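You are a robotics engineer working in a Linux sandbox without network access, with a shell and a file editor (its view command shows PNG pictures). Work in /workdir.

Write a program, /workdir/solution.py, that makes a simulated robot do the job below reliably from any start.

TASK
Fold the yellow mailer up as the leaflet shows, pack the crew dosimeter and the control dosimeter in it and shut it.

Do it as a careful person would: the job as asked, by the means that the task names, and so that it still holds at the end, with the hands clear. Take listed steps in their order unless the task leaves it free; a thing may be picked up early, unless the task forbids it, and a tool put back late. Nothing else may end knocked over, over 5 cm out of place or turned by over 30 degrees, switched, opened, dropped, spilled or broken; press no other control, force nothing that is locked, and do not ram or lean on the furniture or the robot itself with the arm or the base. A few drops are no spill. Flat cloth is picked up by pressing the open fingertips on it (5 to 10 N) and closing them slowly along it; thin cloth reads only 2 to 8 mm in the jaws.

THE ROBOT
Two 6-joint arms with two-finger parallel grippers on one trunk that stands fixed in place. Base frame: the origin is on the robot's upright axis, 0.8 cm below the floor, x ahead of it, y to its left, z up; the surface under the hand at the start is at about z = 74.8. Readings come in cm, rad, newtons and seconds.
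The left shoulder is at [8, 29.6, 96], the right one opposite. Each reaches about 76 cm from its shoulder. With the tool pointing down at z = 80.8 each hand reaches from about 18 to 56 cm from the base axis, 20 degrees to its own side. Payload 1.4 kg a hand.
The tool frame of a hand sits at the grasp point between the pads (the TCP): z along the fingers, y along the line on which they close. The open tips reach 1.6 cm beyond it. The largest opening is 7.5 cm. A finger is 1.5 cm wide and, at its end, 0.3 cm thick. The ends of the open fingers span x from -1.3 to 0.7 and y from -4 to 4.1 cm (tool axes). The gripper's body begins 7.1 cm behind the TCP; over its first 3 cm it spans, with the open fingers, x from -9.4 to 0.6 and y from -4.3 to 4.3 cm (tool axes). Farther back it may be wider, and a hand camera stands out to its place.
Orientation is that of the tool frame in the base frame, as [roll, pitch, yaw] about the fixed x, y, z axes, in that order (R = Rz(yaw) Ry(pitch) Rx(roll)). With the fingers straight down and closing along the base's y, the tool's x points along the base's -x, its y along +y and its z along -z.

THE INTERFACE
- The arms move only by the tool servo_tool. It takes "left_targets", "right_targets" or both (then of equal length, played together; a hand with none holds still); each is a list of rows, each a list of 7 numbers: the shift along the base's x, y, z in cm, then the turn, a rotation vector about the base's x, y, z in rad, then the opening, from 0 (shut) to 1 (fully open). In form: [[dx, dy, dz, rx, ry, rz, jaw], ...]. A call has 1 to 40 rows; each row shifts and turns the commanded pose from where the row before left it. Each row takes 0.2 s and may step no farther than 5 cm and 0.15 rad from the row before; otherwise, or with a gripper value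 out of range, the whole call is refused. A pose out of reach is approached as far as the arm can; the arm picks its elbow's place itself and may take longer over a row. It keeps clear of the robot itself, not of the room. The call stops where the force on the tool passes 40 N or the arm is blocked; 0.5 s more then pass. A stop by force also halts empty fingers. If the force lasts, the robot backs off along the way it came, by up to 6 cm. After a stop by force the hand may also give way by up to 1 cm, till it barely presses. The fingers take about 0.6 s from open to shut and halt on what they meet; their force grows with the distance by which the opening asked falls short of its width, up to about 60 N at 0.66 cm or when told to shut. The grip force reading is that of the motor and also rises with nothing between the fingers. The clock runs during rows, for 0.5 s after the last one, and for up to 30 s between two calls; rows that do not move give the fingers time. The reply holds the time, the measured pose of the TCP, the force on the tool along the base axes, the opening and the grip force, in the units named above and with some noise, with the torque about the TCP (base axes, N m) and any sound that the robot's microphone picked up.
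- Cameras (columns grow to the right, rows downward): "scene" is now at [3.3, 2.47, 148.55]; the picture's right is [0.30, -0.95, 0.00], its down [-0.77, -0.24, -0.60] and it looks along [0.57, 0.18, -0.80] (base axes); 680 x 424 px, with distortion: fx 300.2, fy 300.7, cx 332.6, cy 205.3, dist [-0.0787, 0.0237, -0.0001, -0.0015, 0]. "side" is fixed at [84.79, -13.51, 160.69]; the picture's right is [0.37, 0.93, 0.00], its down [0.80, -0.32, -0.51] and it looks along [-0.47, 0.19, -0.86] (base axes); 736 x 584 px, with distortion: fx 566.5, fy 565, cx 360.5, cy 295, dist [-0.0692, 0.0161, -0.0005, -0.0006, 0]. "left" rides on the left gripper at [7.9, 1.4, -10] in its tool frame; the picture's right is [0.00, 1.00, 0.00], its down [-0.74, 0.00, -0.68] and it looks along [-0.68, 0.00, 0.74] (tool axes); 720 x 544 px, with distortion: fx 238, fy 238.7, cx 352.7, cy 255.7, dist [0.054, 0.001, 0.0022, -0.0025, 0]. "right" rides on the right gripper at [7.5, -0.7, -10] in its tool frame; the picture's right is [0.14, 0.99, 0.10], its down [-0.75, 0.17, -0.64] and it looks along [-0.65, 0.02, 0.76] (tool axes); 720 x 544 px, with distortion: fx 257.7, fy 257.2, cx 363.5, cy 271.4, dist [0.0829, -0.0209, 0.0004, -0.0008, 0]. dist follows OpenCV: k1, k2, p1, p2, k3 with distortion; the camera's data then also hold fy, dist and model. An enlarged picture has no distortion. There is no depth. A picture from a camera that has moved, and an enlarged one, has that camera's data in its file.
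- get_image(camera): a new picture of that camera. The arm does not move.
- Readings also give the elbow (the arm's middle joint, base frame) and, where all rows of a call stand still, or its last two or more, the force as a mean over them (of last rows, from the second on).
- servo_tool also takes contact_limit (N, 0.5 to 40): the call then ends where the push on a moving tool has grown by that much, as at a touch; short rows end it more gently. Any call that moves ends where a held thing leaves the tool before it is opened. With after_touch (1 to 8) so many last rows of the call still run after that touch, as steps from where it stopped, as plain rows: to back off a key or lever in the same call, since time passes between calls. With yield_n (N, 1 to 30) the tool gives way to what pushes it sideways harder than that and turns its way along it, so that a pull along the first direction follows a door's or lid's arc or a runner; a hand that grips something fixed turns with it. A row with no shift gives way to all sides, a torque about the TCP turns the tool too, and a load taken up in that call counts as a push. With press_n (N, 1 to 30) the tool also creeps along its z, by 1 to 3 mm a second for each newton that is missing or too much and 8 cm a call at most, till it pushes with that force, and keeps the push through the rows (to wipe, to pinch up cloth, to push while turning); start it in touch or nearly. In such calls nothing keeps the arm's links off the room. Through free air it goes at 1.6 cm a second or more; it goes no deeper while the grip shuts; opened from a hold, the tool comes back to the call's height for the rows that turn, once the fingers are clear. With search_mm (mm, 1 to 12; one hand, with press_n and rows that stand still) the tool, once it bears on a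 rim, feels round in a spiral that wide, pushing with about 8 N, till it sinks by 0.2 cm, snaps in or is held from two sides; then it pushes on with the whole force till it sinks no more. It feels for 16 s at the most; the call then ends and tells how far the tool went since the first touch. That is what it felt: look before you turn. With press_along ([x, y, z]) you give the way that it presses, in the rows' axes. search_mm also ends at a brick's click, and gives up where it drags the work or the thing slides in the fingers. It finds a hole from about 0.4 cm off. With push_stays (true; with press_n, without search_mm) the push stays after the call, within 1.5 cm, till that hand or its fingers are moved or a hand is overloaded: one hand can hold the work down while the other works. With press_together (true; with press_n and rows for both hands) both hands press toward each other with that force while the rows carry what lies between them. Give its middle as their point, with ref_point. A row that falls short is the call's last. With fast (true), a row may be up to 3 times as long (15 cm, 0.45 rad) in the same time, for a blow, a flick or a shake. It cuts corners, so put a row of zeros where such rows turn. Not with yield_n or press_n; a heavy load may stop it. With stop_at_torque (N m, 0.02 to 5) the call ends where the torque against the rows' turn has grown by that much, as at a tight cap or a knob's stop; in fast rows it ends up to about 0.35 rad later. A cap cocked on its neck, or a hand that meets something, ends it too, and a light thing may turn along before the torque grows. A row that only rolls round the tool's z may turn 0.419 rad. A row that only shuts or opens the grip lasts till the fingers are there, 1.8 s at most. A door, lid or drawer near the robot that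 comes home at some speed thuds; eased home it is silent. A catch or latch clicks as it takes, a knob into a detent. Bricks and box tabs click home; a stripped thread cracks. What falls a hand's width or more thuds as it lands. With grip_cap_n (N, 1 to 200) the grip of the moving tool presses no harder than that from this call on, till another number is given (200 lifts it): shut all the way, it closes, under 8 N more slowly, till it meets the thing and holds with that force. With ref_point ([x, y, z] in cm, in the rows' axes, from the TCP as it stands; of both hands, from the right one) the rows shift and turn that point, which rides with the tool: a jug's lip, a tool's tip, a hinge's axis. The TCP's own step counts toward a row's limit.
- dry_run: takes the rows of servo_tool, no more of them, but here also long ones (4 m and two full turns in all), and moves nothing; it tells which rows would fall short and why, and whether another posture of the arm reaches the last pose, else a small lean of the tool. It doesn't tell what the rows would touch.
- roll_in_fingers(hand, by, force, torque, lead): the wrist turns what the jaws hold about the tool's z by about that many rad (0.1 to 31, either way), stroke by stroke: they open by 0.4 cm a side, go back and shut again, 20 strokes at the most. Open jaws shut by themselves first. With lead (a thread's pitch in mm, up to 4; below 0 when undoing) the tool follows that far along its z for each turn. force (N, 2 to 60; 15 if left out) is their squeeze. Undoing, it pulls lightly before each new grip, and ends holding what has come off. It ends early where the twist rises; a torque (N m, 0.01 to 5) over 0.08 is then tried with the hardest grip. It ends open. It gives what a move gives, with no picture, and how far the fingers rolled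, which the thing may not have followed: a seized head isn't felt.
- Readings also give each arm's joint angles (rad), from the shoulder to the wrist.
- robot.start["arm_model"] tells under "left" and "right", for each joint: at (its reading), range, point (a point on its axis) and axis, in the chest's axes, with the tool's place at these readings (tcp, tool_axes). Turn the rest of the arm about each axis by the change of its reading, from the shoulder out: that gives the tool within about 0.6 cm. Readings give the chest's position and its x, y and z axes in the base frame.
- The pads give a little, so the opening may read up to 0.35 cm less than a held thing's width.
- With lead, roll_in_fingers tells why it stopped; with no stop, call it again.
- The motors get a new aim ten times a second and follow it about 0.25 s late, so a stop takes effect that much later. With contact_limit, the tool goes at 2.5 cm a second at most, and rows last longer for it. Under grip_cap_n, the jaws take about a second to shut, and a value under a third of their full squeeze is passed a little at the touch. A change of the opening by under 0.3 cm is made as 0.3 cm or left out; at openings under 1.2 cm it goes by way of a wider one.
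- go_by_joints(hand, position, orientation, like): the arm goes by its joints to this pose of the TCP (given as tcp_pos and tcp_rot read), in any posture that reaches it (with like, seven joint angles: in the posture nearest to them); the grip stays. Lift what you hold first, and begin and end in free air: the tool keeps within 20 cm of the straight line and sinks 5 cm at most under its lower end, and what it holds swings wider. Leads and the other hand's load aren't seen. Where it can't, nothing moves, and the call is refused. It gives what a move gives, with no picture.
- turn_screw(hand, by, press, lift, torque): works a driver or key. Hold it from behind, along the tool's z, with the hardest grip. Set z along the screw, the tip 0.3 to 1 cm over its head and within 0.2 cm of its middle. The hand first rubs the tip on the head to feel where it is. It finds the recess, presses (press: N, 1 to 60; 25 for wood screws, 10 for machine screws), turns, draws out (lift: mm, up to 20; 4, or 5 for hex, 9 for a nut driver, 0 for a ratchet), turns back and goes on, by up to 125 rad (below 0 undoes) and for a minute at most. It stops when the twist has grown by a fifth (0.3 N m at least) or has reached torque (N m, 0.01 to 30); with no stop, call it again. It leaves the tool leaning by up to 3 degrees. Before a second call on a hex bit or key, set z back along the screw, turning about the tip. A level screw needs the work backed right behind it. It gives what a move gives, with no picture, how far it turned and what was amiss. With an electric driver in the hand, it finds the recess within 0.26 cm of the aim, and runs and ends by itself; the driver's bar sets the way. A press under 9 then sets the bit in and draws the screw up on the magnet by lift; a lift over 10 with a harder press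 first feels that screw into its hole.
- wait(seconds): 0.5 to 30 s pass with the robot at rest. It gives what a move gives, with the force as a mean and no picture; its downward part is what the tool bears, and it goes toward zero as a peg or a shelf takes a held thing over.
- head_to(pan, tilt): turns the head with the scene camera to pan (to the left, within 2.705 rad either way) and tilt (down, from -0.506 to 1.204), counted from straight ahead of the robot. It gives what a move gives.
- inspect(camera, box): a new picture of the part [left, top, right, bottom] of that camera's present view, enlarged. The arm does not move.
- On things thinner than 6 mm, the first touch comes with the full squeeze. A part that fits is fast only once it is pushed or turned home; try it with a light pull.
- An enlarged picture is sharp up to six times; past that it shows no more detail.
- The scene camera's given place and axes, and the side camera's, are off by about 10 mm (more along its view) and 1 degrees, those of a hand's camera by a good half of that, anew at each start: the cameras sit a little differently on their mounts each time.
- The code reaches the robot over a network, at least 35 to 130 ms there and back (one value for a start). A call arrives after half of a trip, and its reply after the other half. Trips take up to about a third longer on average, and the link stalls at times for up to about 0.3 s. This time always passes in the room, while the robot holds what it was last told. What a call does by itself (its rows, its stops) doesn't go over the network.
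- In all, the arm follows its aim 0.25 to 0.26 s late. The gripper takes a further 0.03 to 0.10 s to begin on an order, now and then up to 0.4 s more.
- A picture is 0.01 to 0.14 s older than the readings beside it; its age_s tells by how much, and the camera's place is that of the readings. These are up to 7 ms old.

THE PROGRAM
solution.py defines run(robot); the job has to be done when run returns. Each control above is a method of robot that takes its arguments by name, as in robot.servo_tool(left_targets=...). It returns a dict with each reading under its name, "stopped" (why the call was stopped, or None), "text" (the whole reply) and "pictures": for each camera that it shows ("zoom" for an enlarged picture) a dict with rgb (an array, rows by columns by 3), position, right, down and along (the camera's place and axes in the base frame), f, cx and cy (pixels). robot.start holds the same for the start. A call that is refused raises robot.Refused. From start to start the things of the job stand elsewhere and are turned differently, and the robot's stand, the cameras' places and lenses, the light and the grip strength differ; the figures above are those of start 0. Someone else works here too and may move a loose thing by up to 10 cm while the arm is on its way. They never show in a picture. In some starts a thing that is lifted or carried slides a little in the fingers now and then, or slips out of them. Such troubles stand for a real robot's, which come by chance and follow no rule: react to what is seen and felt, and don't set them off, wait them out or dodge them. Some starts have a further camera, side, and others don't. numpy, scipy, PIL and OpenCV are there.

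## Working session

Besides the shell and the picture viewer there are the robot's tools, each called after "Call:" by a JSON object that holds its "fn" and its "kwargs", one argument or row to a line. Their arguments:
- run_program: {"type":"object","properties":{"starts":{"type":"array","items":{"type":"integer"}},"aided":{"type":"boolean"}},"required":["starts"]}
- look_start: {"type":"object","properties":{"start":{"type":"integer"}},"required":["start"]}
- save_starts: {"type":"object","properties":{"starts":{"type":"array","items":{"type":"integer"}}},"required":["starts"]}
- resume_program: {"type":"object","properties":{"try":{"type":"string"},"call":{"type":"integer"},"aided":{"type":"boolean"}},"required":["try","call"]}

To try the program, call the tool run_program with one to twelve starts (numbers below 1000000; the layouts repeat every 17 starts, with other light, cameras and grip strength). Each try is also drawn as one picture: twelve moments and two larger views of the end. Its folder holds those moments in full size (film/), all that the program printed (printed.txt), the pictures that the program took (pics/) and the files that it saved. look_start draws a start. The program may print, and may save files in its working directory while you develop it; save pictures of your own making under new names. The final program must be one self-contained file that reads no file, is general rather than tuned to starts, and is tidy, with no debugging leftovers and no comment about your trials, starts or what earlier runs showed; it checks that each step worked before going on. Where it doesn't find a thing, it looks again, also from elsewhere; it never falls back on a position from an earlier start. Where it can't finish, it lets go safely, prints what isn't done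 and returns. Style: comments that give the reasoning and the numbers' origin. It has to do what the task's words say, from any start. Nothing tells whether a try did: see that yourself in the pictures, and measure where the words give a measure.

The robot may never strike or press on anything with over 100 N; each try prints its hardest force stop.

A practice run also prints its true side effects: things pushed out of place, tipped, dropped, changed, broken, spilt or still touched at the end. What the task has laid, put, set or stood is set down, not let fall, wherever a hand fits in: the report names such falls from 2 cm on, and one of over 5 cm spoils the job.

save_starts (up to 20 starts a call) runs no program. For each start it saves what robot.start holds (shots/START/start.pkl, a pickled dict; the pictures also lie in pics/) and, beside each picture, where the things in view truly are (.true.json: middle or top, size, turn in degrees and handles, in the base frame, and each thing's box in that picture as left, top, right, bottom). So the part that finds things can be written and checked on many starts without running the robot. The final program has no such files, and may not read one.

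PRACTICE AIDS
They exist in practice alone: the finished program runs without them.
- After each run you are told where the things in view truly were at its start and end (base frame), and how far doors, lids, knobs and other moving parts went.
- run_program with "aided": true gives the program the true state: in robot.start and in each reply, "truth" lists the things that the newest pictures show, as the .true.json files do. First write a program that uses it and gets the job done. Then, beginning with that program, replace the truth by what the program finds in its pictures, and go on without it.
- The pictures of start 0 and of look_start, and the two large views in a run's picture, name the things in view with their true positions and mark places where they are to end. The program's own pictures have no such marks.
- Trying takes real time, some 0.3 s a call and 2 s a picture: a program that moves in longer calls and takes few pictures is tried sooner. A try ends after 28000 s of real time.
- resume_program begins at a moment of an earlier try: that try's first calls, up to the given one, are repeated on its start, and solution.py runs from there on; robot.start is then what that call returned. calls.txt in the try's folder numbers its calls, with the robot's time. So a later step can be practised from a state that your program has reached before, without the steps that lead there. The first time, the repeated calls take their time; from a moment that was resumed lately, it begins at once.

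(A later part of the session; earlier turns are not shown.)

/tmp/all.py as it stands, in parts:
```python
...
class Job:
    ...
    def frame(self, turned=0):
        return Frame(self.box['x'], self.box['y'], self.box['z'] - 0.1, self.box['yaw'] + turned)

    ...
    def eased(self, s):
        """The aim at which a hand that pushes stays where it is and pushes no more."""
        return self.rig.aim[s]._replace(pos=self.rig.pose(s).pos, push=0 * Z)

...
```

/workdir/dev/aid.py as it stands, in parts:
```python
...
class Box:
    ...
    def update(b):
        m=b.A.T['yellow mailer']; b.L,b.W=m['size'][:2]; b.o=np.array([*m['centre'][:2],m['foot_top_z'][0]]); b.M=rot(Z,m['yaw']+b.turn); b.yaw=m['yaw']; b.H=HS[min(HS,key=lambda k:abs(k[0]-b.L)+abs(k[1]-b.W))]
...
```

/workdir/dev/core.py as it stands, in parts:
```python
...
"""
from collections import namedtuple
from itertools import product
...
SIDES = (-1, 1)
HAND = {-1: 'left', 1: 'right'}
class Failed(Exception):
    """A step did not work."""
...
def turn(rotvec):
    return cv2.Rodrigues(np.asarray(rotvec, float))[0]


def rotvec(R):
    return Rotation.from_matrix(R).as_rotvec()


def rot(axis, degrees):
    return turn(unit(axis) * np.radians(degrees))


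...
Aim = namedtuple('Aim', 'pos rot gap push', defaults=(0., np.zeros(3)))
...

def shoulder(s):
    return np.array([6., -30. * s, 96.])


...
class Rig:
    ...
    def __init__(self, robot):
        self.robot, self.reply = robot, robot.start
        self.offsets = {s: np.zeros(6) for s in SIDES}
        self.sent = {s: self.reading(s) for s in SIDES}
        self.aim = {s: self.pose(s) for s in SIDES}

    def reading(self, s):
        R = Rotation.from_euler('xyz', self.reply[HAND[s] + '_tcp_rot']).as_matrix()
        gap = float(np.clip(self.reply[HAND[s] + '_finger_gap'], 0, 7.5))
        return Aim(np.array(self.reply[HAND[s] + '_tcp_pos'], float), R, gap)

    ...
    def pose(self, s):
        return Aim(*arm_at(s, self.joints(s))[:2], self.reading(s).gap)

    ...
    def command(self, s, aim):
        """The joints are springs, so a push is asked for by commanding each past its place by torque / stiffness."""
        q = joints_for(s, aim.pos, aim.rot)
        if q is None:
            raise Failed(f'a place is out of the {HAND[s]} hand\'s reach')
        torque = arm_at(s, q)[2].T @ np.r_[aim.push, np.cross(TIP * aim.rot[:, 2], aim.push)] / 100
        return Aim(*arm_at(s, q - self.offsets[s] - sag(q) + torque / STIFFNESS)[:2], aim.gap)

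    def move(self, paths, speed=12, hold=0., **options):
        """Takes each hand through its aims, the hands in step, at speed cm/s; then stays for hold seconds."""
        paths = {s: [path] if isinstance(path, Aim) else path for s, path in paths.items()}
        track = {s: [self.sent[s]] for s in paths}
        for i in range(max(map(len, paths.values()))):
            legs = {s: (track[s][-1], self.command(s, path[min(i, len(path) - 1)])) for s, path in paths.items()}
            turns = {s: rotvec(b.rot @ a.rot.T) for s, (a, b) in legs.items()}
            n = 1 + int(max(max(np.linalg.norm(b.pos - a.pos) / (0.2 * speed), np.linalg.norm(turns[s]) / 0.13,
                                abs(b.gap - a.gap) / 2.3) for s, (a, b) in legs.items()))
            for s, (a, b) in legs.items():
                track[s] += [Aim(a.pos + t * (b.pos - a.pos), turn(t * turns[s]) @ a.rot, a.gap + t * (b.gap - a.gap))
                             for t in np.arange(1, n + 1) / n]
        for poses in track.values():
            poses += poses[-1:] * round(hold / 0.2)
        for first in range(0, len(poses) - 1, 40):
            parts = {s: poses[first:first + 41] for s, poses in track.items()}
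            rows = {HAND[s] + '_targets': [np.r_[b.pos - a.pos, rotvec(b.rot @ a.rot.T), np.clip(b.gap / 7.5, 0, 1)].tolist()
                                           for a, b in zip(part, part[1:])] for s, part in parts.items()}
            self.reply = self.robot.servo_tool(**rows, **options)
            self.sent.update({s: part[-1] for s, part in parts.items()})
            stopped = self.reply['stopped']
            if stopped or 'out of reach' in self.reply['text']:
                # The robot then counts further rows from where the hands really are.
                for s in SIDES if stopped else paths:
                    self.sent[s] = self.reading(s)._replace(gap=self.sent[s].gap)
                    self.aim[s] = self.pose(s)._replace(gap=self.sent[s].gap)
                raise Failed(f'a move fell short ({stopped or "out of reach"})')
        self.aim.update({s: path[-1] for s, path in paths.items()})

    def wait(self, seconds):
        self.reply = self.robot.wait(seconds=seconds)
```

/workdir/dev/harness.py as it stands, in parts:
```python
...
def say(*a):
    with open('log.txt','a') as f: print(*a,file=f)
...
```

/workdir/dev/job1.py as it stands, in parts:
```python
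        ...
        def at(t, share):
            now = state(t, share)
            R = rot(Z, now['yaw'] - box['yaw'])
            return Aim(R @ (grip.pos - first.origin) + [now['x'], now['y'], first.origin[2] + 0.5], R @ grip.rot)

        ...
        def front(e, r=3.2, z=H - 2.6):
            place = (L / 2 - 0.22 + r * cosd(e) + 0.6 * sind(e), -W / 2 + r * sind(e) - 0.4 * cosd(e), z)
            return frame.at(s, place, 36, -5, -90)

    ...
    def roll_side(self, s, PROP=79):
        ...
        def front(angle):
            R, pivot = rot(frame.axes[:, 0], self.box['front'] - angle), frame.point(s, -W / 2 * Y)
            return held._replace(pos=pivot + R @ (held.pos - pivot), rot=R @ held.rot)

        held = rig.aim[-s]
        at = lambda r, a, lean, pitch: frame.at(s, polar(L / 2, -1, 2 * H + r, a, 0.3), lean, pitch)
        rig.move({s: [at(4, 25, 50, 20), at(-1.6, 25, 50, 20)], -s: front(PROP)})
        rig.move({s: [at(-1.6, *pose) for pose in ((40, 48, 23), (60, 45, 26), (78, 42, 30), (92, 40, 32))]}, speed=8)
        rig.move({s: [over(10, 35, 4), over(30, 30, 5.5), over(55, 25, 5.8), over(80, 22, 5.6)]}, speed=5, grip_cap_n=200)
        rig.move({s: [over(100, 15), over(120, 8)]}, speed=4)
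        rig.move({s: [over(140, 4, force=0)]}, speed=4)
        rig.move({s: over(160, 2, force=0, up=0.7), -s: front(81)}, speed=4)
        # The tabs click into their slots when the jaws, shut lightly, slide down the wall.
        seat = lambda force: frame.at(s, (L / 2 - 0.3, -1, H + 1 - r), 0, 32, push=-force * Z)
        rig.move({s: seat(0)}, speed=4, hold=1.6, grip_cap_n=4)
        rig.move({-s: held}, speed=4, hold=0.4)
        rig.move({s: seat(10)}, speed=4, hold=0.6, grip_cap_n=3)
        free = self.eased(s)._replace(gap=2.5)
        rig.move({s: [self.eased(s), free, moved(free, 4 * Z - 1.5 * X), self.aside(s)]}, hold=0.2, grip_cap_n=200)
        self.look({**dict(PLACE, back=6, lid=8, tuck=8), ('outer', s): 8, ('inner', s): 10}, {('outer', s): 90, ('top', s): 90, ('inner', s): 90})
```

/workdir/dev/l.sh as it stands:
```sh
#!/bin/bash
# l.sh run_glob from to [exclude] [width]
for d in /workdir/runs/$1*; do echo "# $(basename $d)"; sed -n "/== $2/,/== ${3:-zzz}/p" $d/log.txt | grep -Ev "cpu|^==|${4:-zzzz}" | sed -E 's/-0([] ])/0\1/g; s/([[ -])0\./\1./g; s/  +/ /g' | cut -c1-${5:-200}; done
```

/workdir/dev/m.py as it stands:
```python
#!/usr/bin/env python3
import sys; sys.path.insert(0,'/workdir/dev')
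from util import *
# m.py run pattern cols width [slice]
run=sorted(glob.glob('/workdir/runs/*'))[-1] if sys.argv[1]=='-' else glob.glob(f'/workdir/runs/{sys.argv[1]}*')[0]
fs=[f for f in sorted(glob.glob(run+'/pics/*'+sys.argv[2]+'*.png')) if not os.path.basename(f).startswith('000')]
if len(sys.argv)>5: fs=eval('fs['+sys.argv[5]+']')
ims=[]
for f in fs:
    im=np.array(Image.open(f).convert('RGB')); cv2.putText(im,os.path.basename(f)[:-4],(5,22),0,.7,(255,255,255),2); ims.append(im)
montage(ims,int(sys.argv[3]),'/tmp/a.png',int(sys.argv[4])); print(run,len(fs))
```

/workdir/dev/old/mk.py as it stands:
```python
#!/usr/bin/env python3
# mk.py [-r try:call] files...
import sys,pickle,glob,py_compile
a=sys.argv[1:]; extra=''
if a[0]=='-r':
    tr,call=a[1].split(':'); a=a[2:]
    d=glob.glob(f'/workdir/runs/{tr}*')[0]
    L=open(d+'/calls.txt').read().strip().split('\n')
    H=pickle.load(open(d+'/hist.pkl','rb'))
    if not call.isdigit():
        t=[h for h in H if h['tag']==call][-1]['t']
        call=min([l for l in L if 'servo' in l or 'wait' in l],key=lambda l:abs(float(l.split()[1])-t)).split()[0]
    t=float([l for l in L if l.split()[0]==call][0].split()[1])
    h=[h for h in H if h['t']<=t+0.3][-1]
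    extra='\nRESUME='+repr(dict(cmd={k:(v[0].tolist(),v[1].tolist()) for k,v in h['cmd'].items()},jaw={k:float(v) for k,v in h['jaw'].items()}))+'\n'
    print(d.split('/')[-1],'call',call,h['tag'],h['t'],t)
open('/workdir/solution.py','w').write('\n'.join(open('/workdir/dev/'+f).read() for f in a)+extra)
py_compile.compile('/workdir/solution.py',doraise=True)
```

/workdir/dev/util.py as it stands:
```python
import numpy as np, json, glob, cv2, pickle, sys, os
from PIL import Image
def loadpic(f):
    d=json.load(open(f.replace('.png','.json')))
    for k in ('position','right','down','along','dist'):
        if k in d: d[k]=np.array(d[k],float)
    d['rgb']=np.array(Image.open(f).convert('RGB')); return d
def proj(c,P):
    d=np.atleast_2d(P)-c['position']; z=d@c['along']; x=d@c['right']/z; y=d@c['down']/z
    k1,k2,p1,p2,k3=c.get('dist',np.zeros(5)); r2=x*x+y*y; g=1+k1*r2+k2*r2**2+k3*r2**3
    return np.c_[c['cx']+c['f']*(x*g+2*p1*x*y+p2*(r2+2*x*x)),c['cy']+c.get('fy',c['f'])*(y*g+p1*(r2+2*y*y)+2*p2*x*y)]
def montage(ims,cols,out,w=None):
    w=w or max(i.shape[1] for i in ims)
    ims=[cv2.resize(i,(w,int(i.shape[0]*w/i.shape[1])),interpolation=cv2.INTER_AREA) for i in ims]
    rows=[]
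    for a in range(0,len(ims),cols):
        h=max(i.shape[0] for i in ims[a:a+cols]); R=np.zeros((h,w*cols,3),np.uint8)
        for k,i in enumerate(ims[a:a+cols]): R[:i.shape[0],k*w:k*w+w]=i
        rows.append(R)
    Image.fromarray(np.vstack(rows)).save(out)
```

Call:
{"fn": "resume_program", "kwargs": {
  "try": "054_start17",
  "call": 165,
  "aided": true
}}

```text
start 17: the program ran to its end; ended at 429 s after 42 calls; force stops 0; side effects: cm box front is still touched; cm box right side is still touched; cm box right inner is still touched; picture: runs/055_start17/film.png
truly, at the start (base frame, cm): yellow mailer middle [38.9, 10.6, 74.9], turned -24.0 degrees; crew dosimeter middle [29.8, 34.0, 75.7], turned -125.0 degrees; yellow mailer inside top [39.1, 11.0, 75.0], turned -24.0 degrees; control dosimeter middle [36.5, -17.2, 75.7], turned 42.0 degrees; yellow mailer front wall middle [35.5, 3.0, 74.9], turned to 0.0 degrees (shut 90.0, open 0.0); yellow mailer left front ear middle [24.8, 7.9, 74.9], turned to -0.0 degrees (shut 90.0, open 0.0); yellow mailer left back ear middle [31.5, 22.9, 74.9], turned to 0.0 degrees (shut 90.0, open 0.0); yellow mailer left lid wing middle [36.2, 30.3, 74.9], turned to 0.0 degrees (shut 90.0, open 0.0); yellow mailer left outer wall middle [28.0, 15.5, 74.9], turned to -0.0 degrees (shut 90.0, open 0.0); yellow mailer left wall top middle [25.5, 16.6, 74.9], turned to 0.0 degrees (shut 90.0, open 0.0); yellow mailer right front ear middle [46.3, -1.7, 74.9], turned to -0.0 degrees (shut 90.0, open 0.0); yellow mailer left inner wall middle [23.1, 17.7, 74.9], turned to 0.0 degrees (shut 90.0, open 0.0); yellow mailer back wall middle [42.3, 18.3, 74.9], turned to -0.0 degrees (shut 90.0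, open 0.0); yellow mailer lid middle [45.7, 25.8, 74.9], turned to -0.0 degrees (shut 90.0, open 0.0); yellow mailer right outer wall middle [49.8, 5.8, 74.9], turned to 0.0 degrees (shut 90.0, open 0.0); yellow mailer tuck flap middle [48.9, 33.1, 74.9], turned to -0.0 degrees (shut 90.0, open 0.0)
truly, at the end (base frame, cm): yellow mailer middle [40.1, 1.3, 74.9], turned -88.0 degrees; crew dosimeter middle [30.1, 45.4, 75.7], turned -130.0 degrees; yellow mailer inside top [40.5, 1.3, 75.0], turned -88.0 degrees; control dosimeter middle [57.4, -21.6, 75.7], turned 29.0 degrees; yellow mailer right wall top middle [40.5, -8.0, 80.0], turned to 47.4 degrees (shut 90.0, open 0.0); yellow mailer right inner wall middle [40.4, -6.8, 77.9], turned to 108.1 degrees (shut 90.0, open 0.0); yellow mailer right outer wall middle [40.5, -8.1, 77.4], turned to 89.6 degrees (shut 90.0, open 0.0); yellow mailer right front ear middle [36.7, -8.0, 77.6], turned to 90.1 degrees (shut 90.0, open 0.0); yellow mailer left front ear middle [36.1, 10.4, 77.6], turned to 89.4 degrees (shut 90.0, open 0.0); yellow mailer right back ear middle [44.0, -7.7, 77.4], turned to 91.7 degrees (shut 90.0, open 0.0); yellow mailer front wall middle [33.8, 1.1, 77.3], turned to 80.4 degrees (shut 90.0, open 0.0); yellow mailer left inner wall middle [39.7, 12.7, 80.1], turned to 68.6 degrees (shut 90.0, open 0.0); yellow mailer left outer wall middle [39.7, 12.6, 76.5], turned to 41.0 degrees (shut 90.0, open 0.0); yellow mailer left wall top middle [39.7, 14.5, 78.3], turned to 32.3 degrees (shut 90.0, open 0.0); yellow mailer right lid wing middle [46.3, -8.9, 85.8], turned to 0.4 degrees (shut 90.0, open 0.0); yellow mailer left back ear middle [43.3, 10.7, 77.4], turned to 88.6 degrees (shut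 90.0, open 0.0)
truly, parts that move: yellow mailer front wall turns from 90 (shut) to 0 (open) degrees: 0 at the start, -0.3 to 120 on the way, 80.4 at the end; yellow mailer left front ear turns from 90 (shut) to 0 (open) degrees: -0 at the start, -0 to 162 on the way, 89.4 at the end; yellow mailer left back ear turns from 90 (shut) to 0 (open) degrees: 0 at the start, -10.3 to 155.6 on the way, 88.6 at the end; yellow mailer left lid wing turns from 90 (shut) to 0 (open) degrees: 0 at the start, 0 to 0.4 on the way, 0.4 at the end; yellow mailer left outer wall turns from 90 (shut) to 0 (open) degrees: -0 at the start, -0 to 90.7 on the way, 41 at the end; yellow mailer left wall top turns from 90 (shut) to 0 (open) degrees: 0 at the start, 0 to 66.5 on the way, 32.3 at the end; yellow mailer right front ear turns from 90 (shut) to 0 (open) degrees: -0 at the start, -0 to 159.4 on the way, 90.1 at the end; yellow mailer left inner wall turns from 90 (shut) to 0 (open) degrees: 0 at the start, 0 to 119.6 on the way, 68.6 at the end
FAILED roll_side(1) a move fell short (stopped in row 1 (right hand): the held thing left the tool; the commanded pose is now the measured one) [40.1 1.3 74.9] -88/0 F=80 lfe=89 lbe=89 lO=41 lT=32 lI=69 rfe=90 rbe=92 rO=90 rT=47 rI=108
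```

```bash
cd /workdir/dev; ./l.sh 055 'roll_side(-1)' 'zzz' 'nudge|let_go' 250 | sed -E 's/:: \[[^]]*\]//'; python3 m.py 055 zoom 4 400
```

```text
# 055_start17
351 roll_side:16 l e[.2 -.0 .2] F[-1 1 1] r e[.4 .3 .0] F[0 0 5] g0.19  -90/0 F=80 lfe=92 lbe=93 lO=42 rfe=86 rbe=93
353 roll_side:17 l e[.2 .3 -.3] F[1 1 -1]  -90/0 F=80 lid=8 lfe=92 lbe=93 lO=91 lT=7 lI=6 rfe=86 rbe=93
355 roll_side:18 l e[.1 -.2 .2] F[-1 0 2] g5.52  -90/0 F=80 B=86 lfe=97 lbe=93 lO=90 lT=66 lI=17 rfe=86 rbe=93
357 roll_side:19 l e[.1 .3 .1] F[-1 0 2] g3.54  -90/0 F=80 B=86 lfe=94 lbe=94 lO=91 lT=55 lI=69 rfe=86 rbe=93
358 roll_side:20 l e[.2 .3 .5] F[-1 2 2] g2.72  -91/0 F=80 B=86 lfe=93 lbe=94 lO=91 lT=50 lI=89 rfe=86 rbe=93
359 roll_side:21 l e[.2 .3 .3] F[-1 2 4] g1.8 r e[.3 .2 -.0] F[1 0 2] g0.19  -91/0 F=80 B=85 lfe=92 lbe=93 lO=90 lT=48 lI=106 rfe=86 rbe=93
362 roll_side:24 l e[.2 .1 .3] F[0 1 3] g1.32  -91/0 F=81 B=85 lfe=91 lbe=92 lO=91 lT=50 lI=114 rfe=86 rbe=93
363 roll_side:25 r e[.3 .1 -.1] F[1 -1 2] g0.19  -90/0 F=87 B=85 lfe=90 lbe=90 lO=90 lT=60 lI=120 rfe=86 rbe=92
366 roll_side:26 l e[.1 .4 -.0] F[2 1 7] g0.61  -90/0 F=87 B=85 lfe=90 lbe=90 lO=90 lT=60 lI=120 rfe=86 rbe=92
371 roll_side:28 l e[.1 -.2 .1] F[-1 0 0]  -90/0 F=88 B=85 lid=8 lfe=89 lbe=89 lI=69 rfe=86 rbe=92
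 LOOK roll_side:29 [175 318] [39.5 -.2 74.9] -91/0 F=88 B=85 lid=9 tuck=3 lfe=88 lbe=95 lO=94 lT=90 lI=90 rfe=88 rbe=96 TRUE [40.3 .4 74.9] -90/0 F=88 B=85 lid=8 lfe=89 lbe=89 lI=69 rfe=86 rbe=92
383 take_front:4 l e[.7 -.3 .3] F[0 0 0] g5.02  -88/0 F=60 B=85 lid=8 lfe=89 lbe=89 lO=41 lT=32 lI=70 rfe=85 rbe=92
391 pinch:1 l e[.9 -.5 .4] F[0 0 2] g0.19  -90/0 F=87 B=82 lid=8 lfe=89 lbe=89 lO=41 lT=32 lI=69 rfe=85 rbe=92
392 take_front:8 l e[.8 -.2 .0] F[0 0 2] g0.2  -89/0 F=87 B=82 lid=8 lfe=89 lbe=89 lO=41 lT=32 lI=69 rfe=85 rbe=92
 LOOK take_front:9 [235 241] [39.9 .2 74.9] -90/0 F=89 B=82 lid=9 tuck=3 lfe=88 lbe=95 lO=94 lT=90 lI=90 rfe=88 rbe=96 TRUE [40.7 .7 74.9] -89/0 F=87 B=82 lid=8 lfe=89 lbe=89 lO=41 lT=32 lI=69 rfe=85 rbe=92
396 raise_side:5 l e[-.4 .4 -.8] F[1 -1 0] g0.19 r e[.3 .1 -.1] F[0 -1 0]  -89/18 F=73 B=81 lfe=89 lbe=89 lO=41 lT=32 lI=69 rfe=85 rbe=92
397 raise_side:6 r e[.4 -.4 -.5] F[-1 0 1]  -88/17 F=74 B=81 lfe=89 lbe=89 lO=41 lT=32 lI=69 rfe=85 rbe=92
399 raise_side:7 l e[-.1 .7 -.0] F[-2 3 7] g0.2 r e[.4 -.2 -.7] F[1 -1 0]  -88/0 F=90 B=81 lfe=89 lbe=89 lO=41 lT=32 lI=69 rfe=85 rbe=92 rO=12 rT=7 rI=6
405 raise_side:8 r e[.2 -.1 -.5] F[0 -1 -1]  -88/0 F=90 lfe=89 lbe=89 lO=41 lT=32 lI=69 rfe=89 rbe=92 rO=79 rT=6 rI=5
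408 raise_side:9 r e[.1 .3 -.2] F[-3 1 0]  -88/0 F=90 B=81 lfe=89 lbe=89 lO=41 lT=32 lI=69 rfe=89 rO=42
 LOOK raise_side:11 [216 228] [39.1 1.3 74.9] -89/0 F=89 B=86 lid=8 tuck=3 lfe=88 lbe=95 lO=94 lT=90 lI=90 rfe=88 rbe=96 rO=40 rT=6 TRUE [39.9 1.7 74.9] -88/0 F=90 B=86 lid=8 lfe=89 lbe=89 lO=41 lT=32 lI=69 rfe=89 rbe=92 rO=42
421 roll_side:16 r e[.4 .2 .1] F[0 0 1] l e[.3 .1 .0] F[0 0 4] g0.19  -88/0 F=80 lfe=89 lbe=89 lO=41 lT=32 lI=69 rfe=89 rbe=92 rO=42
423 roll_side:17 r e[.1 -.2 -.7] F[-1 0 0]  -88/0 F=80 lfe=89 lbe=89 lO=41 lT=32 lI=69 rfe=91 rbe=92 rO=91 rT=6 rI=5
425 roll_side:18 r e[.1 .1 -.3] F[-2 -2 3] g5.76  -88/0 F=80 lfe=89 lbe=89 lO=41 lT=32 lI=69 rfe=98 rbe=104 rO=91 rT=64 rI=25
426 roll_side:19 r e[.1 -.1 -.2] F[-1 -1 2] g3.55  -88/0 F=80 lfe=89 lbe=89 lO=41 lT=32 lI=69 rfe=94 rbe=93 rO=90 rT=53 rI=74
428 roll_side:20 r e[.4 -.1 .2] F[-2 0 0] g2.91  -88/0 F=80 lfe=89 lbe=89 lO=41 lT=32 lI=69 rfe=92 rbe=93 rO=90 rT=48 rI=92
429 roll_side:21 r e[.4 -.1 .1] F[-1 -2 2] g1.77 l e[.2 .2 -.0] F[1 0 3] g0.2 stopped in row 1 (right hand): the held thing left the tool; the commanded pose is now the  -88/0 F=80 lfe=89 lbe=89 lO=41 lT=32 lI=69 rfe=90 rbe=92 rO=90
FAILED a move fell short (stopped in row 1 (right hand): the held thing left the tool; the commanded pose is now the measured one)
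/workdir/runs/055_start17 8
```

View /tmp/a.png

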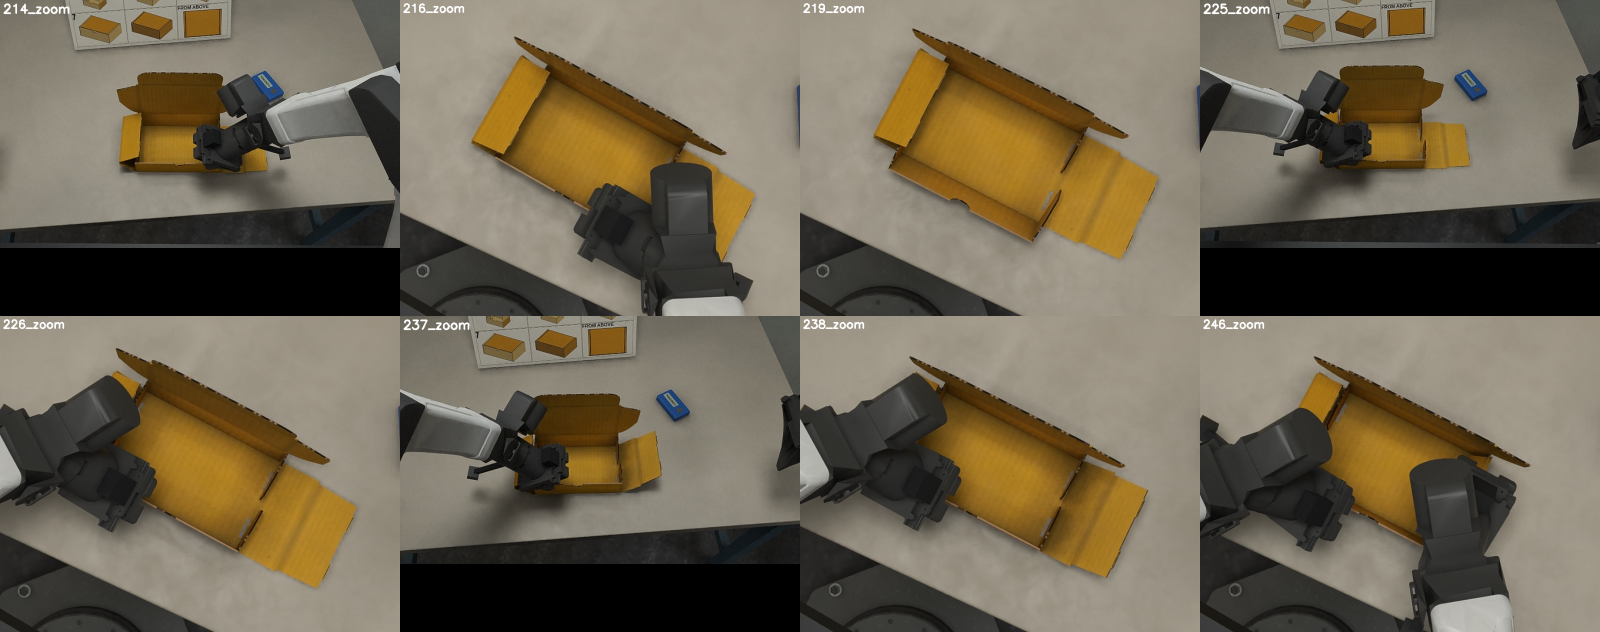

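```bash
cd /workdir/dev; python3 - <<'E'
p='core.py'; t=open(p).read()
old=t[t.index("    def move(self, paths"):t.index("    def wait(self")]
new='''    def move(self, paths, speed=12, hold=0., **options):
        """Takes each hand through its aims, the hands in step, at speed cm/s; then stays for hold seconds."""
        paths = {s: [path] if isinstance(path, Aim) else path for s, path in paths.items()}
        stages = [{s: path[min(i, len(path) - 1)] for s, path in paths.items()} for i in range(max(map(len, paths.values())))]
        track, stage_of = [{s: self.sent[s] for s in paths}], []
        for i, stage in enumerate(stages):
            legs = {s: (track[-1][s], self.command(s, aim)) for s, aim in stage.items()}
            n = 1 + int(max(max(np.linalg.norm(b.pos - a.pos) / (0.2 * speed), np.linalg.norm(rotvec(b.rot @ a.rot.T)) / 0.13,
                                abs(b.gap - a.gap) / 2.3) for a, b in legs.values()))
            shares = [*np.arange(1, n + 1) / n] + [1] * round(hold / 0.2) * (stage is stages[-1])
            track += [{s: between(a, b, t) for s, (a, b) in legs.items()} for t in shares]
            stage_of += [i] * len(shares)
        for first in range(0, len(stage_of), 40):
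            part = track[first:first + 41]
            rows = {HAND[s] + '_targets': [[*(b[s].pos - a[s].pos), *rotvec(b[s].rot @ a[s].rot.T), np.clip(b[s].gap / 7.5, 0, 1)]
                                           for a, b in zip(part, part[1:])] for s in paths}
            self.reply = self.robot.servo_tool(**{k: np.array(v).tolist() for k, v in rows.items()}, **options)
            self.sent.update(part[-1])
            self.heard += self.reply['text'].count('click')
            stopped = self.reply['stopped']
            if stopped or 'out of reach' in self.reply['text']:
                # The robot then counts further rows from where the hands really are.
                halted = SIDES if stopped else paths
                self.sent.update({s: self.reading(s)._replace(gap=self.sent[s].gap) for s in halted})
                if stopped and 'left the tool' in stopped:  # card that gives way counts as lost, too: the caller judges
                    row = first + int((re.findall(r'row (\\d+)', self.reply['text']) or [1])[0]) - 1
                    rest = [{**self.aim, **stage} for stage in stages[stage_of[min(row, len(stage_of) - 1)]:]]
                    return self.move({s: [stage[s] for stage in rest] for s in SIDES}, speed, hold, **options)
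                self.aim.update({s: self.pose(s)._replace(gap=self.sent[s].gap) for s in halted})
                raise Failed(f'a move fell short ({stopped or "out of reach"})')
        self.aim.update(stages[-1])

'''
t=t.replace(old,new)
t=t.replace('''def shoulder(s):''','''def between(a, b, share):
    return Aim(a.pos + share * (b.pos - a.pos), turn(share * rotvec(b.rot @ a.rot.T)) @ a.rot, a.gap + share * (b.gap - a.gap))


def shoulder(s):''')
t=t.replace("from collections import","import re\nfrom collections import")
t=t.replace("        self.offsets = {s: np.zeros(6)","        self.heard = 0  # clicks\n        self.offsets = {s: np.zeros(6)")
open(p,'w').write(t)
p='job1.py'; t=open(p).read()
t=t.replace("""        rig.move({s: seat(10)}, speed=4, hold=0.6, grip_cap_n=3)
""","""        rig.heard = 0
        for grip, force in (6, 12), (6, 17), (10, 22), (10, 27):
            rig.move({s: seat(force)}, speed=4, hold=0.4, grip_cap_n=grip)
            say(rig.reply[HAND[s] + '_grip_force'])
            if rig.heard:
                break
""").replace("PROP=79","PROP=81").replace("front(81)","front(84)")
open(p,'w').write(t)
E
python3 mk.py -r 054_start17 'roll_side(-1)..let_go(-1+0)'
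```

```text
054_start17 call 165 346.8 346.8
```

Call:
{"fn": "resume_program", "kwargs": {
  "try": "054_start17",
  "call": 165,
  "aided": true
}}

```text
start 17: the program ran to its end; ended at 370 s after 15 calls; force stops 0; side effects: cm box is still touched; cm box front is still touched; cm box left side is still touched; cm box left inner is still touched; picture: runs/056_start17/film.png
truly, at the start (base frame, cm): yellow mailer middle [38.9, 10.6, 74.9], turned -24.0 degrees; crew dosimeter middle [29.8, 34.0, 75.7], turned -125.0 degrees; yellow mailer inside top [39.1, 11.0, 75.0], turned -24.0 degrees; control dosimeter middle [36.5, -17.2, 75.7], turned 42.0 degrees; yellow mailer front wall middle [35.5, 3.0, 74.9], turned to 0.0 degrees (shut 90.0, open 0.0); yellow mailer left front ear middle [24.8, 7.9, 74.9], turned to -0.0 degrees (shut 90.0, open 0.0); yellow mailer left back ear middle [31.5, 22.9, 74.9], turned to 0.0 degrees (shut 90.0, open 0.0); yellow mailer left lid wing middle [36.2, 30.3, 74.9], turned to 0.0 degrees (shut 90.0, open 0.0); yellow mailer left outer wall middle [28.0, 15.5, 74.9], turned to -0.0 degrees (shut 90.0, open 0.0); yellow mailer left wall top middle [25.5, 16.6, 74.9], turned to 0.0 degrees (shut 90.0, open 0.0); yellow mailer right front ear middle [46.3, -1.7, 74.9], turned to -0.0 degrees (shut 90.0, open 0.0); yellow mailer left inner wall middle [23.1, 17.7, 74.9], turned to 0.0 degrees (shut 90.0, open 0.0); yellow mailer back wall middle [42.3, 18.3, 74.9], turned to -0.0 degrees (shut 90.0, open 0.0); yellow mailer lid middle [45.7, 25.8, 74.9], turned to -0.0 degrees (shut 90.0, open 0.0); yellow mailer right outer wall middle [49.8, 5.8, 74.9], turned to 0.0 degrees (shut 90.0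, open 0.0); yellow mailer tuck flap middle [48.9, 33.1, 74.9], turned to -0.0 degrees (shut 90.0, open 0.0)
truly, at the end (base frame, cm): yellow mailer middle [40.0, 0.6, 74.9], turned -89.0 degrees; crew dosimeter middle [30.1, 45.4, 75.7], turned -130.0 degrees; yellow mailer inside top [40.4, 0.6, 75.0], turned -89.0 degrees; control dosimeter middle [57.4, -21.6, 75.7], turned 29.0 degrees; yellow mailer left front ear middle [36.5, 9.8, 77.2], turned to 89.9 degrees (shut 90.0, open 0.0); yellow mailer left outer wall middle [39.8, 10.0, 77.4], turned to 90.4 degrees (shut 90.0, open 0.0); yellow mailer left inner wall middle [39.8, 9.6, 77.5], turned to 105.9 degrees (shut 90.0, open 0.0); yellow mailer right front ear middle [36.7, -8.8, 77.2], turned to 86.1 degrees (shut 90.0, open 0.0); yellow mailer left wall top middle [39.8, 9.8, 79.9], turned to 74.4 degrees (shut 90.0, open 0.0); yellow mailer left back ear middle [43.3, 9.9, 77.4], turned to 89.9 degrees (shut 90.0, open 0.0); yellow mailer front wall middle [34.0, 0.6, 77.3], turned to 88.7 degrees (shut 90.0, open 0.0); yellow mailer right outer wall middle [40.1, -11.3, 74.9], turned to 0.6 degrees (shut 90.0, open 0.0); yellow mailer right back ear middle [43.6, -8.4, 77.4], turned to 92.5 degrees (shut 90.0, open 0.0); yellow mailer right wall top middle [40.2, -14.0, 74.9], turned to 0.0 degrees (shut 90.0, open 0.0); yellow mailer right inner wall middle [40.2, -16.6, 74.9], turned to 0.0 degrees (shut 90.0, open 0.0); yellow mailer left lid wing middle [45.7, 11.1, 85.8], turned to 0.4 degrees (shut 90.0, open 0.0)
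truly, parts that move: yellow mailer front wall turns from 90 (shut) to 0 (open) degrees: 0 at the start, 0 to 89.2 on the way, 88.7 at the end; yellow mailer left front ear turns from 90 (shut) to 0 (open) degrees: -0 at the start, -0 to 94.8 on the way, 89.9 at the end; yellow mailer left back ear turns from 90 (shut) to 0 (open) degrees: 0 at the start, 0 to 93 on the way, 89.9 at the end; yellow mailer left lid wing turns from 90 (shut) to 0 (open) degrees: 0 at the start, 0 to 0.4 on the way, 0.4 at the end; yellow mailer left outer wall turns from 90 (shut) to 0 (open) degrees: -0 at the start, -0 to 90.7 on the way, 90.4 at the end; yellow mailer left wall top turns from 90 (shut) to 0 (open) degrees: 0 at the start, 0 to 74.4 on the way, 74.4 at the end; yellow mailer right front ear turns from 90 (shut) to 0 (open) degrees: -0 at the start, -0 to 86.1 on the way, 86.1 at the end; yellow mailer left inner wall turns from 90 (shut) to 0 (open) degrees: 0 at the start, 0 to 109.4 on the way, 105.9 at the end
FAILED roll_side(-1) a move fell short (out of reach) [40.0 0.6 74.9] -89/0 F=89 lfe=90 lbe=90 lO=90 lT=74 lI=106 rfe=86 rbe=92
```

```bash
cd /workdir/dev; ./l.sh 056 'roll_side(-1)' 'zzz' 'nudge|let_go|LOOK|raise_side:[56789]' 250 | sed -E 's/:: \[[^]]*\]//; s/ [lr][fb]e=(89|9[0-2])//g'
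```

```text
# 056_start17
351 roll_side:16 l e[.2 -.0 .2] F[-1 1 1] r e[.4 .3 .0] F[-1 -1 7] g0.19  -90/0 F=81 lbe=93 lO=42 rfe=86 rbe=93
353 roll_side:17 l e[.2 .3 -.3] F[1 1 -1]  -90/0 F=81 lbe=93 lO=91 lT=7 lI=6 rfe=86 rbe=93
355 roll_side:18 l e[.1 -.2 .3] F[-1 0 1] g5.52  -90/0 F=81 B=86 lfe=95 lbe=93 lO=91 lT=68 lI=14 rfe=86 rbe=93
357 roll_side:19 l e[.1 .5 .0] F[-1 1 2] g3.38  -90/0 F=82 B=86 lfe=94 lbe=93 lO=90 lT=69 lI=57 rfe=86 rbe=93
358 roll_side:20 l e[.2 .3 .5] F[1 0 0] g2.93  -90/0 F=82 B=86 lfe=93 lbe=93 lO=90 lT=66 lI=71 rfe=86 rbe=93
359 roll_side:21 l e[.2 .5 .2] F[0 1 1] g1.69 r e[.3 .2 -.0] F[0 0 2] g0.19  -90/0 F=83 B=85 lbe=93 lO=90 lT=66 lI=92 rfe=86 rbe=93
361 roll_side:24 l e[.2 .5 .2] F[0 1 1] g0.63  -90/0 F=83 B=86 lO=90 lT=71 lI=109 rfe=86 rbe=93
362 roll_side:25 r e[.3 .2 -.1] F[0 -1 3] g0.19  -90/0 F=88 B=86 lO=90 lT=71 lI=109 rfe=86 rbe=93
365 roll_side:28 l e[-.0 .5 -.1] F[0 1 10] g0.63  -90/0 F=88 B=86 lO=90 lT=71 lI=109 rfe=86 rbe=93
8.1
367 roll_side:28 l e[-.4 .6 -.9] F[2 -1 9] g0.63  -90/0 F=88 B=86 lO=90 lT=71 lI=109 rfe=86 rbe=93
7.1
368 roll_side:28 l e[-1.1 .7 -1.9] F[4 -2 10] g0.63  -90/0 F=88 B=85 lO=90 lT=74 lI=107 rfe=86 rbe=93
7.9
370 roll_side:28 l e[-1.8 .9 -2.5] F[4 -2 9] g0.63 left hand out of reach, approached as far as the arm can: row 3 (row 3: the arm would meet  -89/0 F=89 lO=90 lT=74 lI=106 rfe=86
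FAILED a move fell short (out of reach)
```

```bash
cd /workdir/dev; python3 - <<'E'
p='job1.py'; t=open(p).read()
old=t[t.index("        # The tabs click into"):t.index("        free = self.eased(s)._replace(gap=2.5)")]
new='''        seat = lambda lean, force: frame.at(s, (L / 2 - 0.3, -1, H + 1 - r), lean, 32, push=-force * Z)
        rig.move({s: seat(0, 0)}, speed=4, hold=1.6, grip_cap_n=18)
        rig.move({-s: held}, speed=4, hold=0.4)
        rig.heard = 0
        for lean in 0, -6, -12, -17, -22:
            rig.move({s: seat(lean, 7)}, speed=4, hold=0.4)
            say(rig.reply[HAND[s] + '_grip_force'])
            if rig.heard:
                break
        rig.move({s: seat(0, 2)}, speed=4)
'''
t=t.replace(old,new)
open(p,'w').write(t)
E
python3 mk.py -r 054_start17 'roll_side(-1)..let_go(-1+0)'
```

```text
054_start17 call 165 346.8 346.8
```

Call:
{"fn": "resume_program", "kwargs": {
  "try": "054_start17",
  "call": 165,
  "aided": true
}}

```text
start 17: the program ran to its end; ended at 452 s after 60 calls; force stops 0; side effects: none; picture: runs/057_start17/film.png
truly, at the start (base frame, cm): yellow mailer middle [38.9, 10.6, 74.9], turned -24.0 degrees; crew dosimeter middle [29.8, 34.0, 75.7], turned -125.0 degrees; yellow mailer inside top [39.1, 11.0, 75.0], turned -24.0 degrees; control dosimeter middle [36.5, -17.2, 75.7], turned 42.0 degrees; yellow mailer front wall middle [35.5, 3.0, 74.9], turned to 0.0 degrees (shut 90.0, open 0.0); yellow mailer left front ear middle [24.8, 7.9, 74.9], turned to -0.0 degrees (shut 90.0, open 0.0); yellow mailer left back ear middle [31.5, 22.9, 74.9], turned to 0.0 degrees (shut 90.0, open 0.0); yellow mailer left lid wing middle [36.2, 30.3, 74.9], turned to 0.0 degrees (shut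 90.0, open 0.0); yellow mailer left outer wall middle [28.0, 15.5, 74.9], turned to -0.0 degrees (shut 90.0, open 0.0); yellow mailer left wall top middle [25.5, 16.6, 74.9], turned to 0.0 degrees (shut 90.0, open 0.0); yellow mailer right front ear middle [46.3, -1.7, 74.9], turned to -0.0 degrees (shut 90.0, open 0.0); yellow mailer left inner wall middle [23.1, 17.7, 74.9], turned to 0.0 degrees (shut 90.0, open 0.0); yellow mailer back wall middle [42.3, 18.3, 74.9], turned to -0.0 degrees (shut 90.0, open 0.0); yellow mailer lid middle [45.7, 25.8, 74.9], turned to -0.0 degrees (shut 90.0, open 0.0); yellow mailer right outer wall middle [49.8, 5.8, 74.9], turned to 0.0 degrees (shut 90.0, open 0.0); yellow mailer tuck flap middle [48.9, 33.1, 74.9], turned to -0.0 degrees (shut 90.0, open 0.0)
truly, at the end (base frame, cm): yellow mailer middle [39.8, 1.6, 74.9], turned -88.0 degrees; crew dosimeter middle [30.1, 45.4, 75.7], turned -130.0 degrees; yellow mailer inside top [40.3, 1.6, 75.0], turned -88.0 degrees; control dosimeter middle [57.4, -21.6, 75.7], turned 29.0 degrees; yellow mailer right inner wall middle [40.3, -11.8, 81.5], turned to 8.6 degrees (shut 90.0, open 0.0); yellow mailer left lid wing middle [44.9, 12.2, 85.8], turned to 0.4 degrees (shut 90.0, open 0.0); yellow mailer right wall top middle [40.3, -11.1, 78.9], turned to 16.6 degrees (shut 90.0, open 0.0); yellow mailer left wall top middle [39.5, 10.8, 79.8], turned to 85.2 degrees (shut 90.0, open 0.0); yellow mailer left front ear middle [36.2, 10.6, 77.2], turned to 89.5 degrees (shut 90.0, open 0.0); yellow mailer left outer wall middle [39.5, 11.0, 77.4], turned to 89.5 degrees (shut 90.0, open 0.0); yellow mailer left inner wall middle [39.5, 10.5, 77.4], turned to 93.9 degrees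 (shut 90.0, open 0.0); yellow mailer right lid wing middle [45.7, -8.6, 85.8], turned to 0.7 degrees (shut 90.0, open 0.0); yellow mailer right outer wall middle [40.2, -9.4, 76.8], turned to 50.6 degrees (shut 90.0, open 0.0); yellow mailer left back ear middle [42.9, 10.9, 77.3], turned to 89.5 degrees (shut 90.0, open 0.0); yellow mailer right front ear middle [36.8, -7.7, 77.2], turned to 90.0 degrees (shut 90.0, open 0.0); yellow mailer right back ear middle [43.6, -7.4, 77.3], turned to 92.7 degrees (shut 90.0, open 0.0)
truly, parts that move: yellow mailer front wall turns from 90 (shut) to 0 (open) degrees: 0 at the start, 0 to 90 on the way, 89.5 at the end; yellow mailer left front ear turns from 90 (shut) to 0 (open) degrees: -0 at the start, -0 to 95.2 on the way, 89.5 at the end; yellow mailer left back ear turns from 90 (shut) to 0 (open) degrees: 0 at the start, 0 to 95.4 on the way, 89.5 at the end; yellow mailer left lid wing turns from 90 (shut) to 0 (open) degrees: 0 at the start, 0 to 0.4 on the way, 0.4 at the end; yellow mailer left outer wall turns from 90 (shut) to 0 (open) degrees: -0 at the start, -0 to 90.8 on the way, 89.5 at the end; yellow mailer left wall top turns from 90 (shut) to 0 (open) degrees: 0 at the start, 0 to 87.6 on the way, 85.2 at the end; yellow mailer right front ear turns from 90 (shut) to 0 (open) degrees: -0 at the start, -0 to 96.5 on the way, 90 at the end; yellow mailer left inner wall turns from 90 (shut) to 0 (open) degrees: 0 at the start, 0 to 109.5 on the way, 93.9 at the end
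DONE [39.8 1.6 74.9] -88/0 lfe=90 lbe=90 lO=90 lT=85 lI=94 rfe=90 rbe=93 rO=51 rT=17 rI=9
```

```bash
cd /workdir/dev; ./l.sh 057 'roll_side(-1)' 'zzz' 'nudge|let_go|LOOK|raise_side:[56789]|roll_side:1[678]' 250 | sed -E 's/:: \[[^]]*\]//; s/ [lr][fb]e=(89|9[0-3])//g'
```

```text
# 057_start17
357 roll_side:19 l e[.1 .5 -.0] F[0 0 1] g3.48  -90/0 F=82 B=86 lO=89 lT=69 lI=58 rfe=86
358 roll_side:20 l e[.2 .3 .3] F[-2 2 2] g2.75  -90/0 F=82 B=86 lO=90 lT=68 lI=73 rfe=86
360 roll_side:21 l e[.2 .4 .1] F[0 1 1] g1.77 r e[.3 .2 -.0] F[0 0 4] g0.19  -90/0 F=83 B=86 lO=90 lT=67 lI=90 rfe=86
362 roll_side:23 l e[.2 .5 .2] F[-1 1 2] g0.61  -90/0 F=83 B=86 lO=90 lT=71 lI=109 rfe=86
363 roll_side:24 r e[.4 .1 -.1] F[0 -2 4] g0.19  -90/0 F=88 B=86 lO=90 lT=71 lI=109 rfe=86
365 roll_side:27 l e[.0 .5 .1] F[-1 1 7] g0.6  -90/0 F=88 B=86 lO=90 lT=71 lI=110 rfe=86
18.9
367 roll_side:27 l e[.1 .5 .1] F[0 3 6] g0.73  -90/0 F=88 B=86 lO=90 lT=74 lI=106 rfe=86
18.5
368 roll_side:27 l e[.1 .6 .0] F[-1 3 9] g0.99  -90/0 F=88 B=86 lO=90 lT=86 lI=94 rfe=86
18.9
369 roll_side:27 l e[.1 .7 .0] F[-1 4 6] g1.23 heard: click, click  -90/0 F=88 B=86 lO=90 lT=88 lI=93 rfe=86
22.3
371 roll_side:31 l e[.2 .5 .1] F[-1 1 7] g0.64  -90/0 F=88 B=86 lO=90 lT=87 lI=93 rfe=86
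376 roll_side:33 l e[.0 -.0 -.1] F[-1 0 0]  -90/0 F=88 B=87 lid=8 lT=86 lI=93 rfe=86
387 take_front:4 l e[.2 -.0 .0] F[0 -1 1] g5.0  -90/0 F=88 B=87 lid=8 tuck=4 lO=89 lT=86 lI=93 rfe=86
390 pinch:1 l e[.1 -.0 -.1] F[0 0 1] g0.13  -90/0 F=88 B=87 lid=8 tuck=4 lO=89 lT=86 lI=93 rfe=86
392 take_front:8 l e[.6 .0 .0] F[0 -1 1] g0.13  -89/0 F=88 B=87 lid=8 tuck=4 lO=89 lT=86 lI=93 rfe=86
426 roll_side:19 r e[2.0 -1.0 1.9] F[-4 -8 14] g3.48  -85/0 F=84 lO=89 lT=86 lI=94 rfe=96 rbe=113 rO=91 rT=27 rI=8
427 roll_side:20 r e[2.2 -.3 2.7] F[-6 -8 16] g2.81  -84/0 F=84 lO=89 lT=85 lI=94 rfe=96 rbe=113 rO=91 rT=31 rI=8
428 roll_side:21 r e[2.3 .4 2.6] F[-3 -4 12] g1.89 l e[.2 1.3 -.0] F[-1 5 9] g0.14  -84/0 F=85 lO=89 lT=85 lI=94 rfe=96 rbe=109 rO=91 rT=21 rI=8
431 roll_side:23 r e[2.4 1.6 2.8] F[-2 -2 11]  -84/0 F=85 lO=89 lT=85 lI=94 rbe=94 rO=91 rT=15 rI=8
432 roll_side:24 l e[.1 1.3 -.0] F[-1 4 3] g0.14  -84/0 F=90 lO=90 lT=85 lI=94 rO=91 rT=15 rI=8
434 roll_side:27 r e[-2.2 -1.3 -2.2] F[1 -1 0]  -86/0 F=90 B=88 lO=90 lT=85 lI=94 rO=89 rT=18 rI=12
46.1
435 roll_side:27 r e[-2.2 -1.1 -2.1] F[-1 -2 1]  -86/0 F=90 B=88 lO=89 lT=85 lI=94 rO=90 rT=24 rI=16
46.2
436 roll_side:27 r e[-2.2 -1.5 -1.9] F[-1 -2 0]  -86/0 F=90 B=88 lO=89 lT=85 lI=94 rO=90 rT=29 rI=20
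46.4
438 roll_side:27 r e[-2.2 -1.8 -1.6] F[-2 -3 4]  -86/0 F=90 lO=89 lT=85 lI=94 rO=90 rT=33 rI=22
45.8
439 roll_side:27 r e[-2.2 -2.1 -1.3] F[-3 -3 6]  -86/0 F=90 lO=89 lT=85 lI=94 rO=90 rT=38 rI=23
45.4
440 roll_side:31 r e[-1.0 -.5 -1.1] F[0 2 -1]  -86/0 F=90 lO=89 lT=85 lI=94 rO=90 rT=21 rI=11
445 roll_side:33 r e[.0 .3 -.2] F[1 0 0]  -86/0 F=90 B=88 lid=7 lO=89 lT=85 lI=94 rO=51
```

```bash
cd /workdir/dev; ./l.sh 057 'raise_side(1)' 'zzz' 'let_go|roll_side:[23]' 250 | sed -E 's/ [lr][fb]e=(89|9[0-3])//g'; ls /workdir/runs/057_start17/film; python3 - <<'E'
import sys,glob; sys.path.insert(0,'.')
from util import *
fs=sorted(glob.glob('/workdir/runs/057_start17/film/*'))
print(Image.open(fs[0]).size)
E
```

```text
# 057_start17
395 raise_side:5 l e[-.7 .6 -1.0] F[0 0 -1] g0.13 r e[.4 .2 -.1] F[0 0 2] :: [39.5 1.1 77.9] -89/3 F=89 B=87 lO=89 lT=86 lI=93 rfe=86
397 raise_side:6 r e[.3 .1 -.4] F[1 -2 0] :: [39.5 1.3 77.8] -89/3 F=89 B=87 lO=89 lT=86 lI=93 rfe=86
399 raise_side:7 l e[-.1 .3 .0] F[0 2 3] g0.13 r e[.3 .1 -.5] F[1 -1 0] :: [39.8 .9 74.9] -89/0 F=90 lO=89 lT=86 lI=93 rfe=86 rO=16 rT=10 rI=9
405 raise_side:8 r e[.1 .1 -.6] F[0 0 -1] :: [39.8 .9 74.9] -89/0 F=90 lO=89 lT=86 lI=93 rO=87 rT=5 rI=4
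408 raise_side:9 r e[.1 .4 -.2] F[-1 0 0] :: [39.8 .9 74.9] -89/0 F=90 B=87 lO=89 lT=86 lI=93 rO=47
410 nudge:4 r e[.2 .3 .1] F[2 -1 0] :: [39.8 .9 74.9] -89/0 F=90 B=87 lid=8 lO=89 lT=86 lI=93
413 nudge:5 r e[.1 .4 -.1] F[-3 0 0] :: [39.8 .9 74.9] -89/0 F=90 lid=10 lO=89 lT=86 lI=93 rO=47
417 nudge:6 r e[.2 .5 -.4] F[1 0 0] :: [39.8 .9 74.9] -89/0 F=90 B=88 lid=10 lO=89 lT=86 lI=93 rO=47
 LOOK raise_side:11 [217 227] [39.0 .3 74.9] -90/0 F=89 B=89 lid=9 tuck=2 lfe=88 lbe=95 lO=90 lT=90 lI=90 rfe=88 rbe=96 rO=45 rT=6 TRUE [39.8 .9 74.9] -89/0 F=90 B=88 lid=10 lO=89 lT=86 lI=93 rO=47
421 roll_side:16 r e[.3 .4 .1] F[0 -1 0] l e[-.0 -.0 .0] F[0 -1 2] g0.13 :: [39.7 .5 75.7] -89/8 F=90 lO=89 lT=86 lI=93 rO=47
423 roll_side:17 r e[1.1 -1.8 -1.0] F[0 -7 1] :: [39.9 1.2 75.5] -87/7 F=89 lO=89 lT=86 lI=93 rO=71 rW=2
425 roll_side:18 r e[1.9 -1.3 .2] F[1 -4 3] g5.65 :: [40.4 2.4 75.1] -85/2 F=84 lO=89 lT=86 lI=93 rfe=95 rbe=104 rO=91 rT=22 rI=8
426 roll_side:19 r e[2.0 -1.0 1.9] F[-4 -8 14] g3.48 :: [40.4 2.5 74.9] -85/0 F=84 lO=89 lT=86 lI=94 rfe=96 rbe=113 rO=91 rT=27 rI=8
46.1
46.2
46.4
45.8
45.4
00_346s.png
01_346s.png
02_365s.png
03_365s.png
04_387s.png
05_387s.png
06_407s.png
07_407s.png
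08_431s.png
09_431s.png
10_452s.png
11_452s.png
(640, 400)
```

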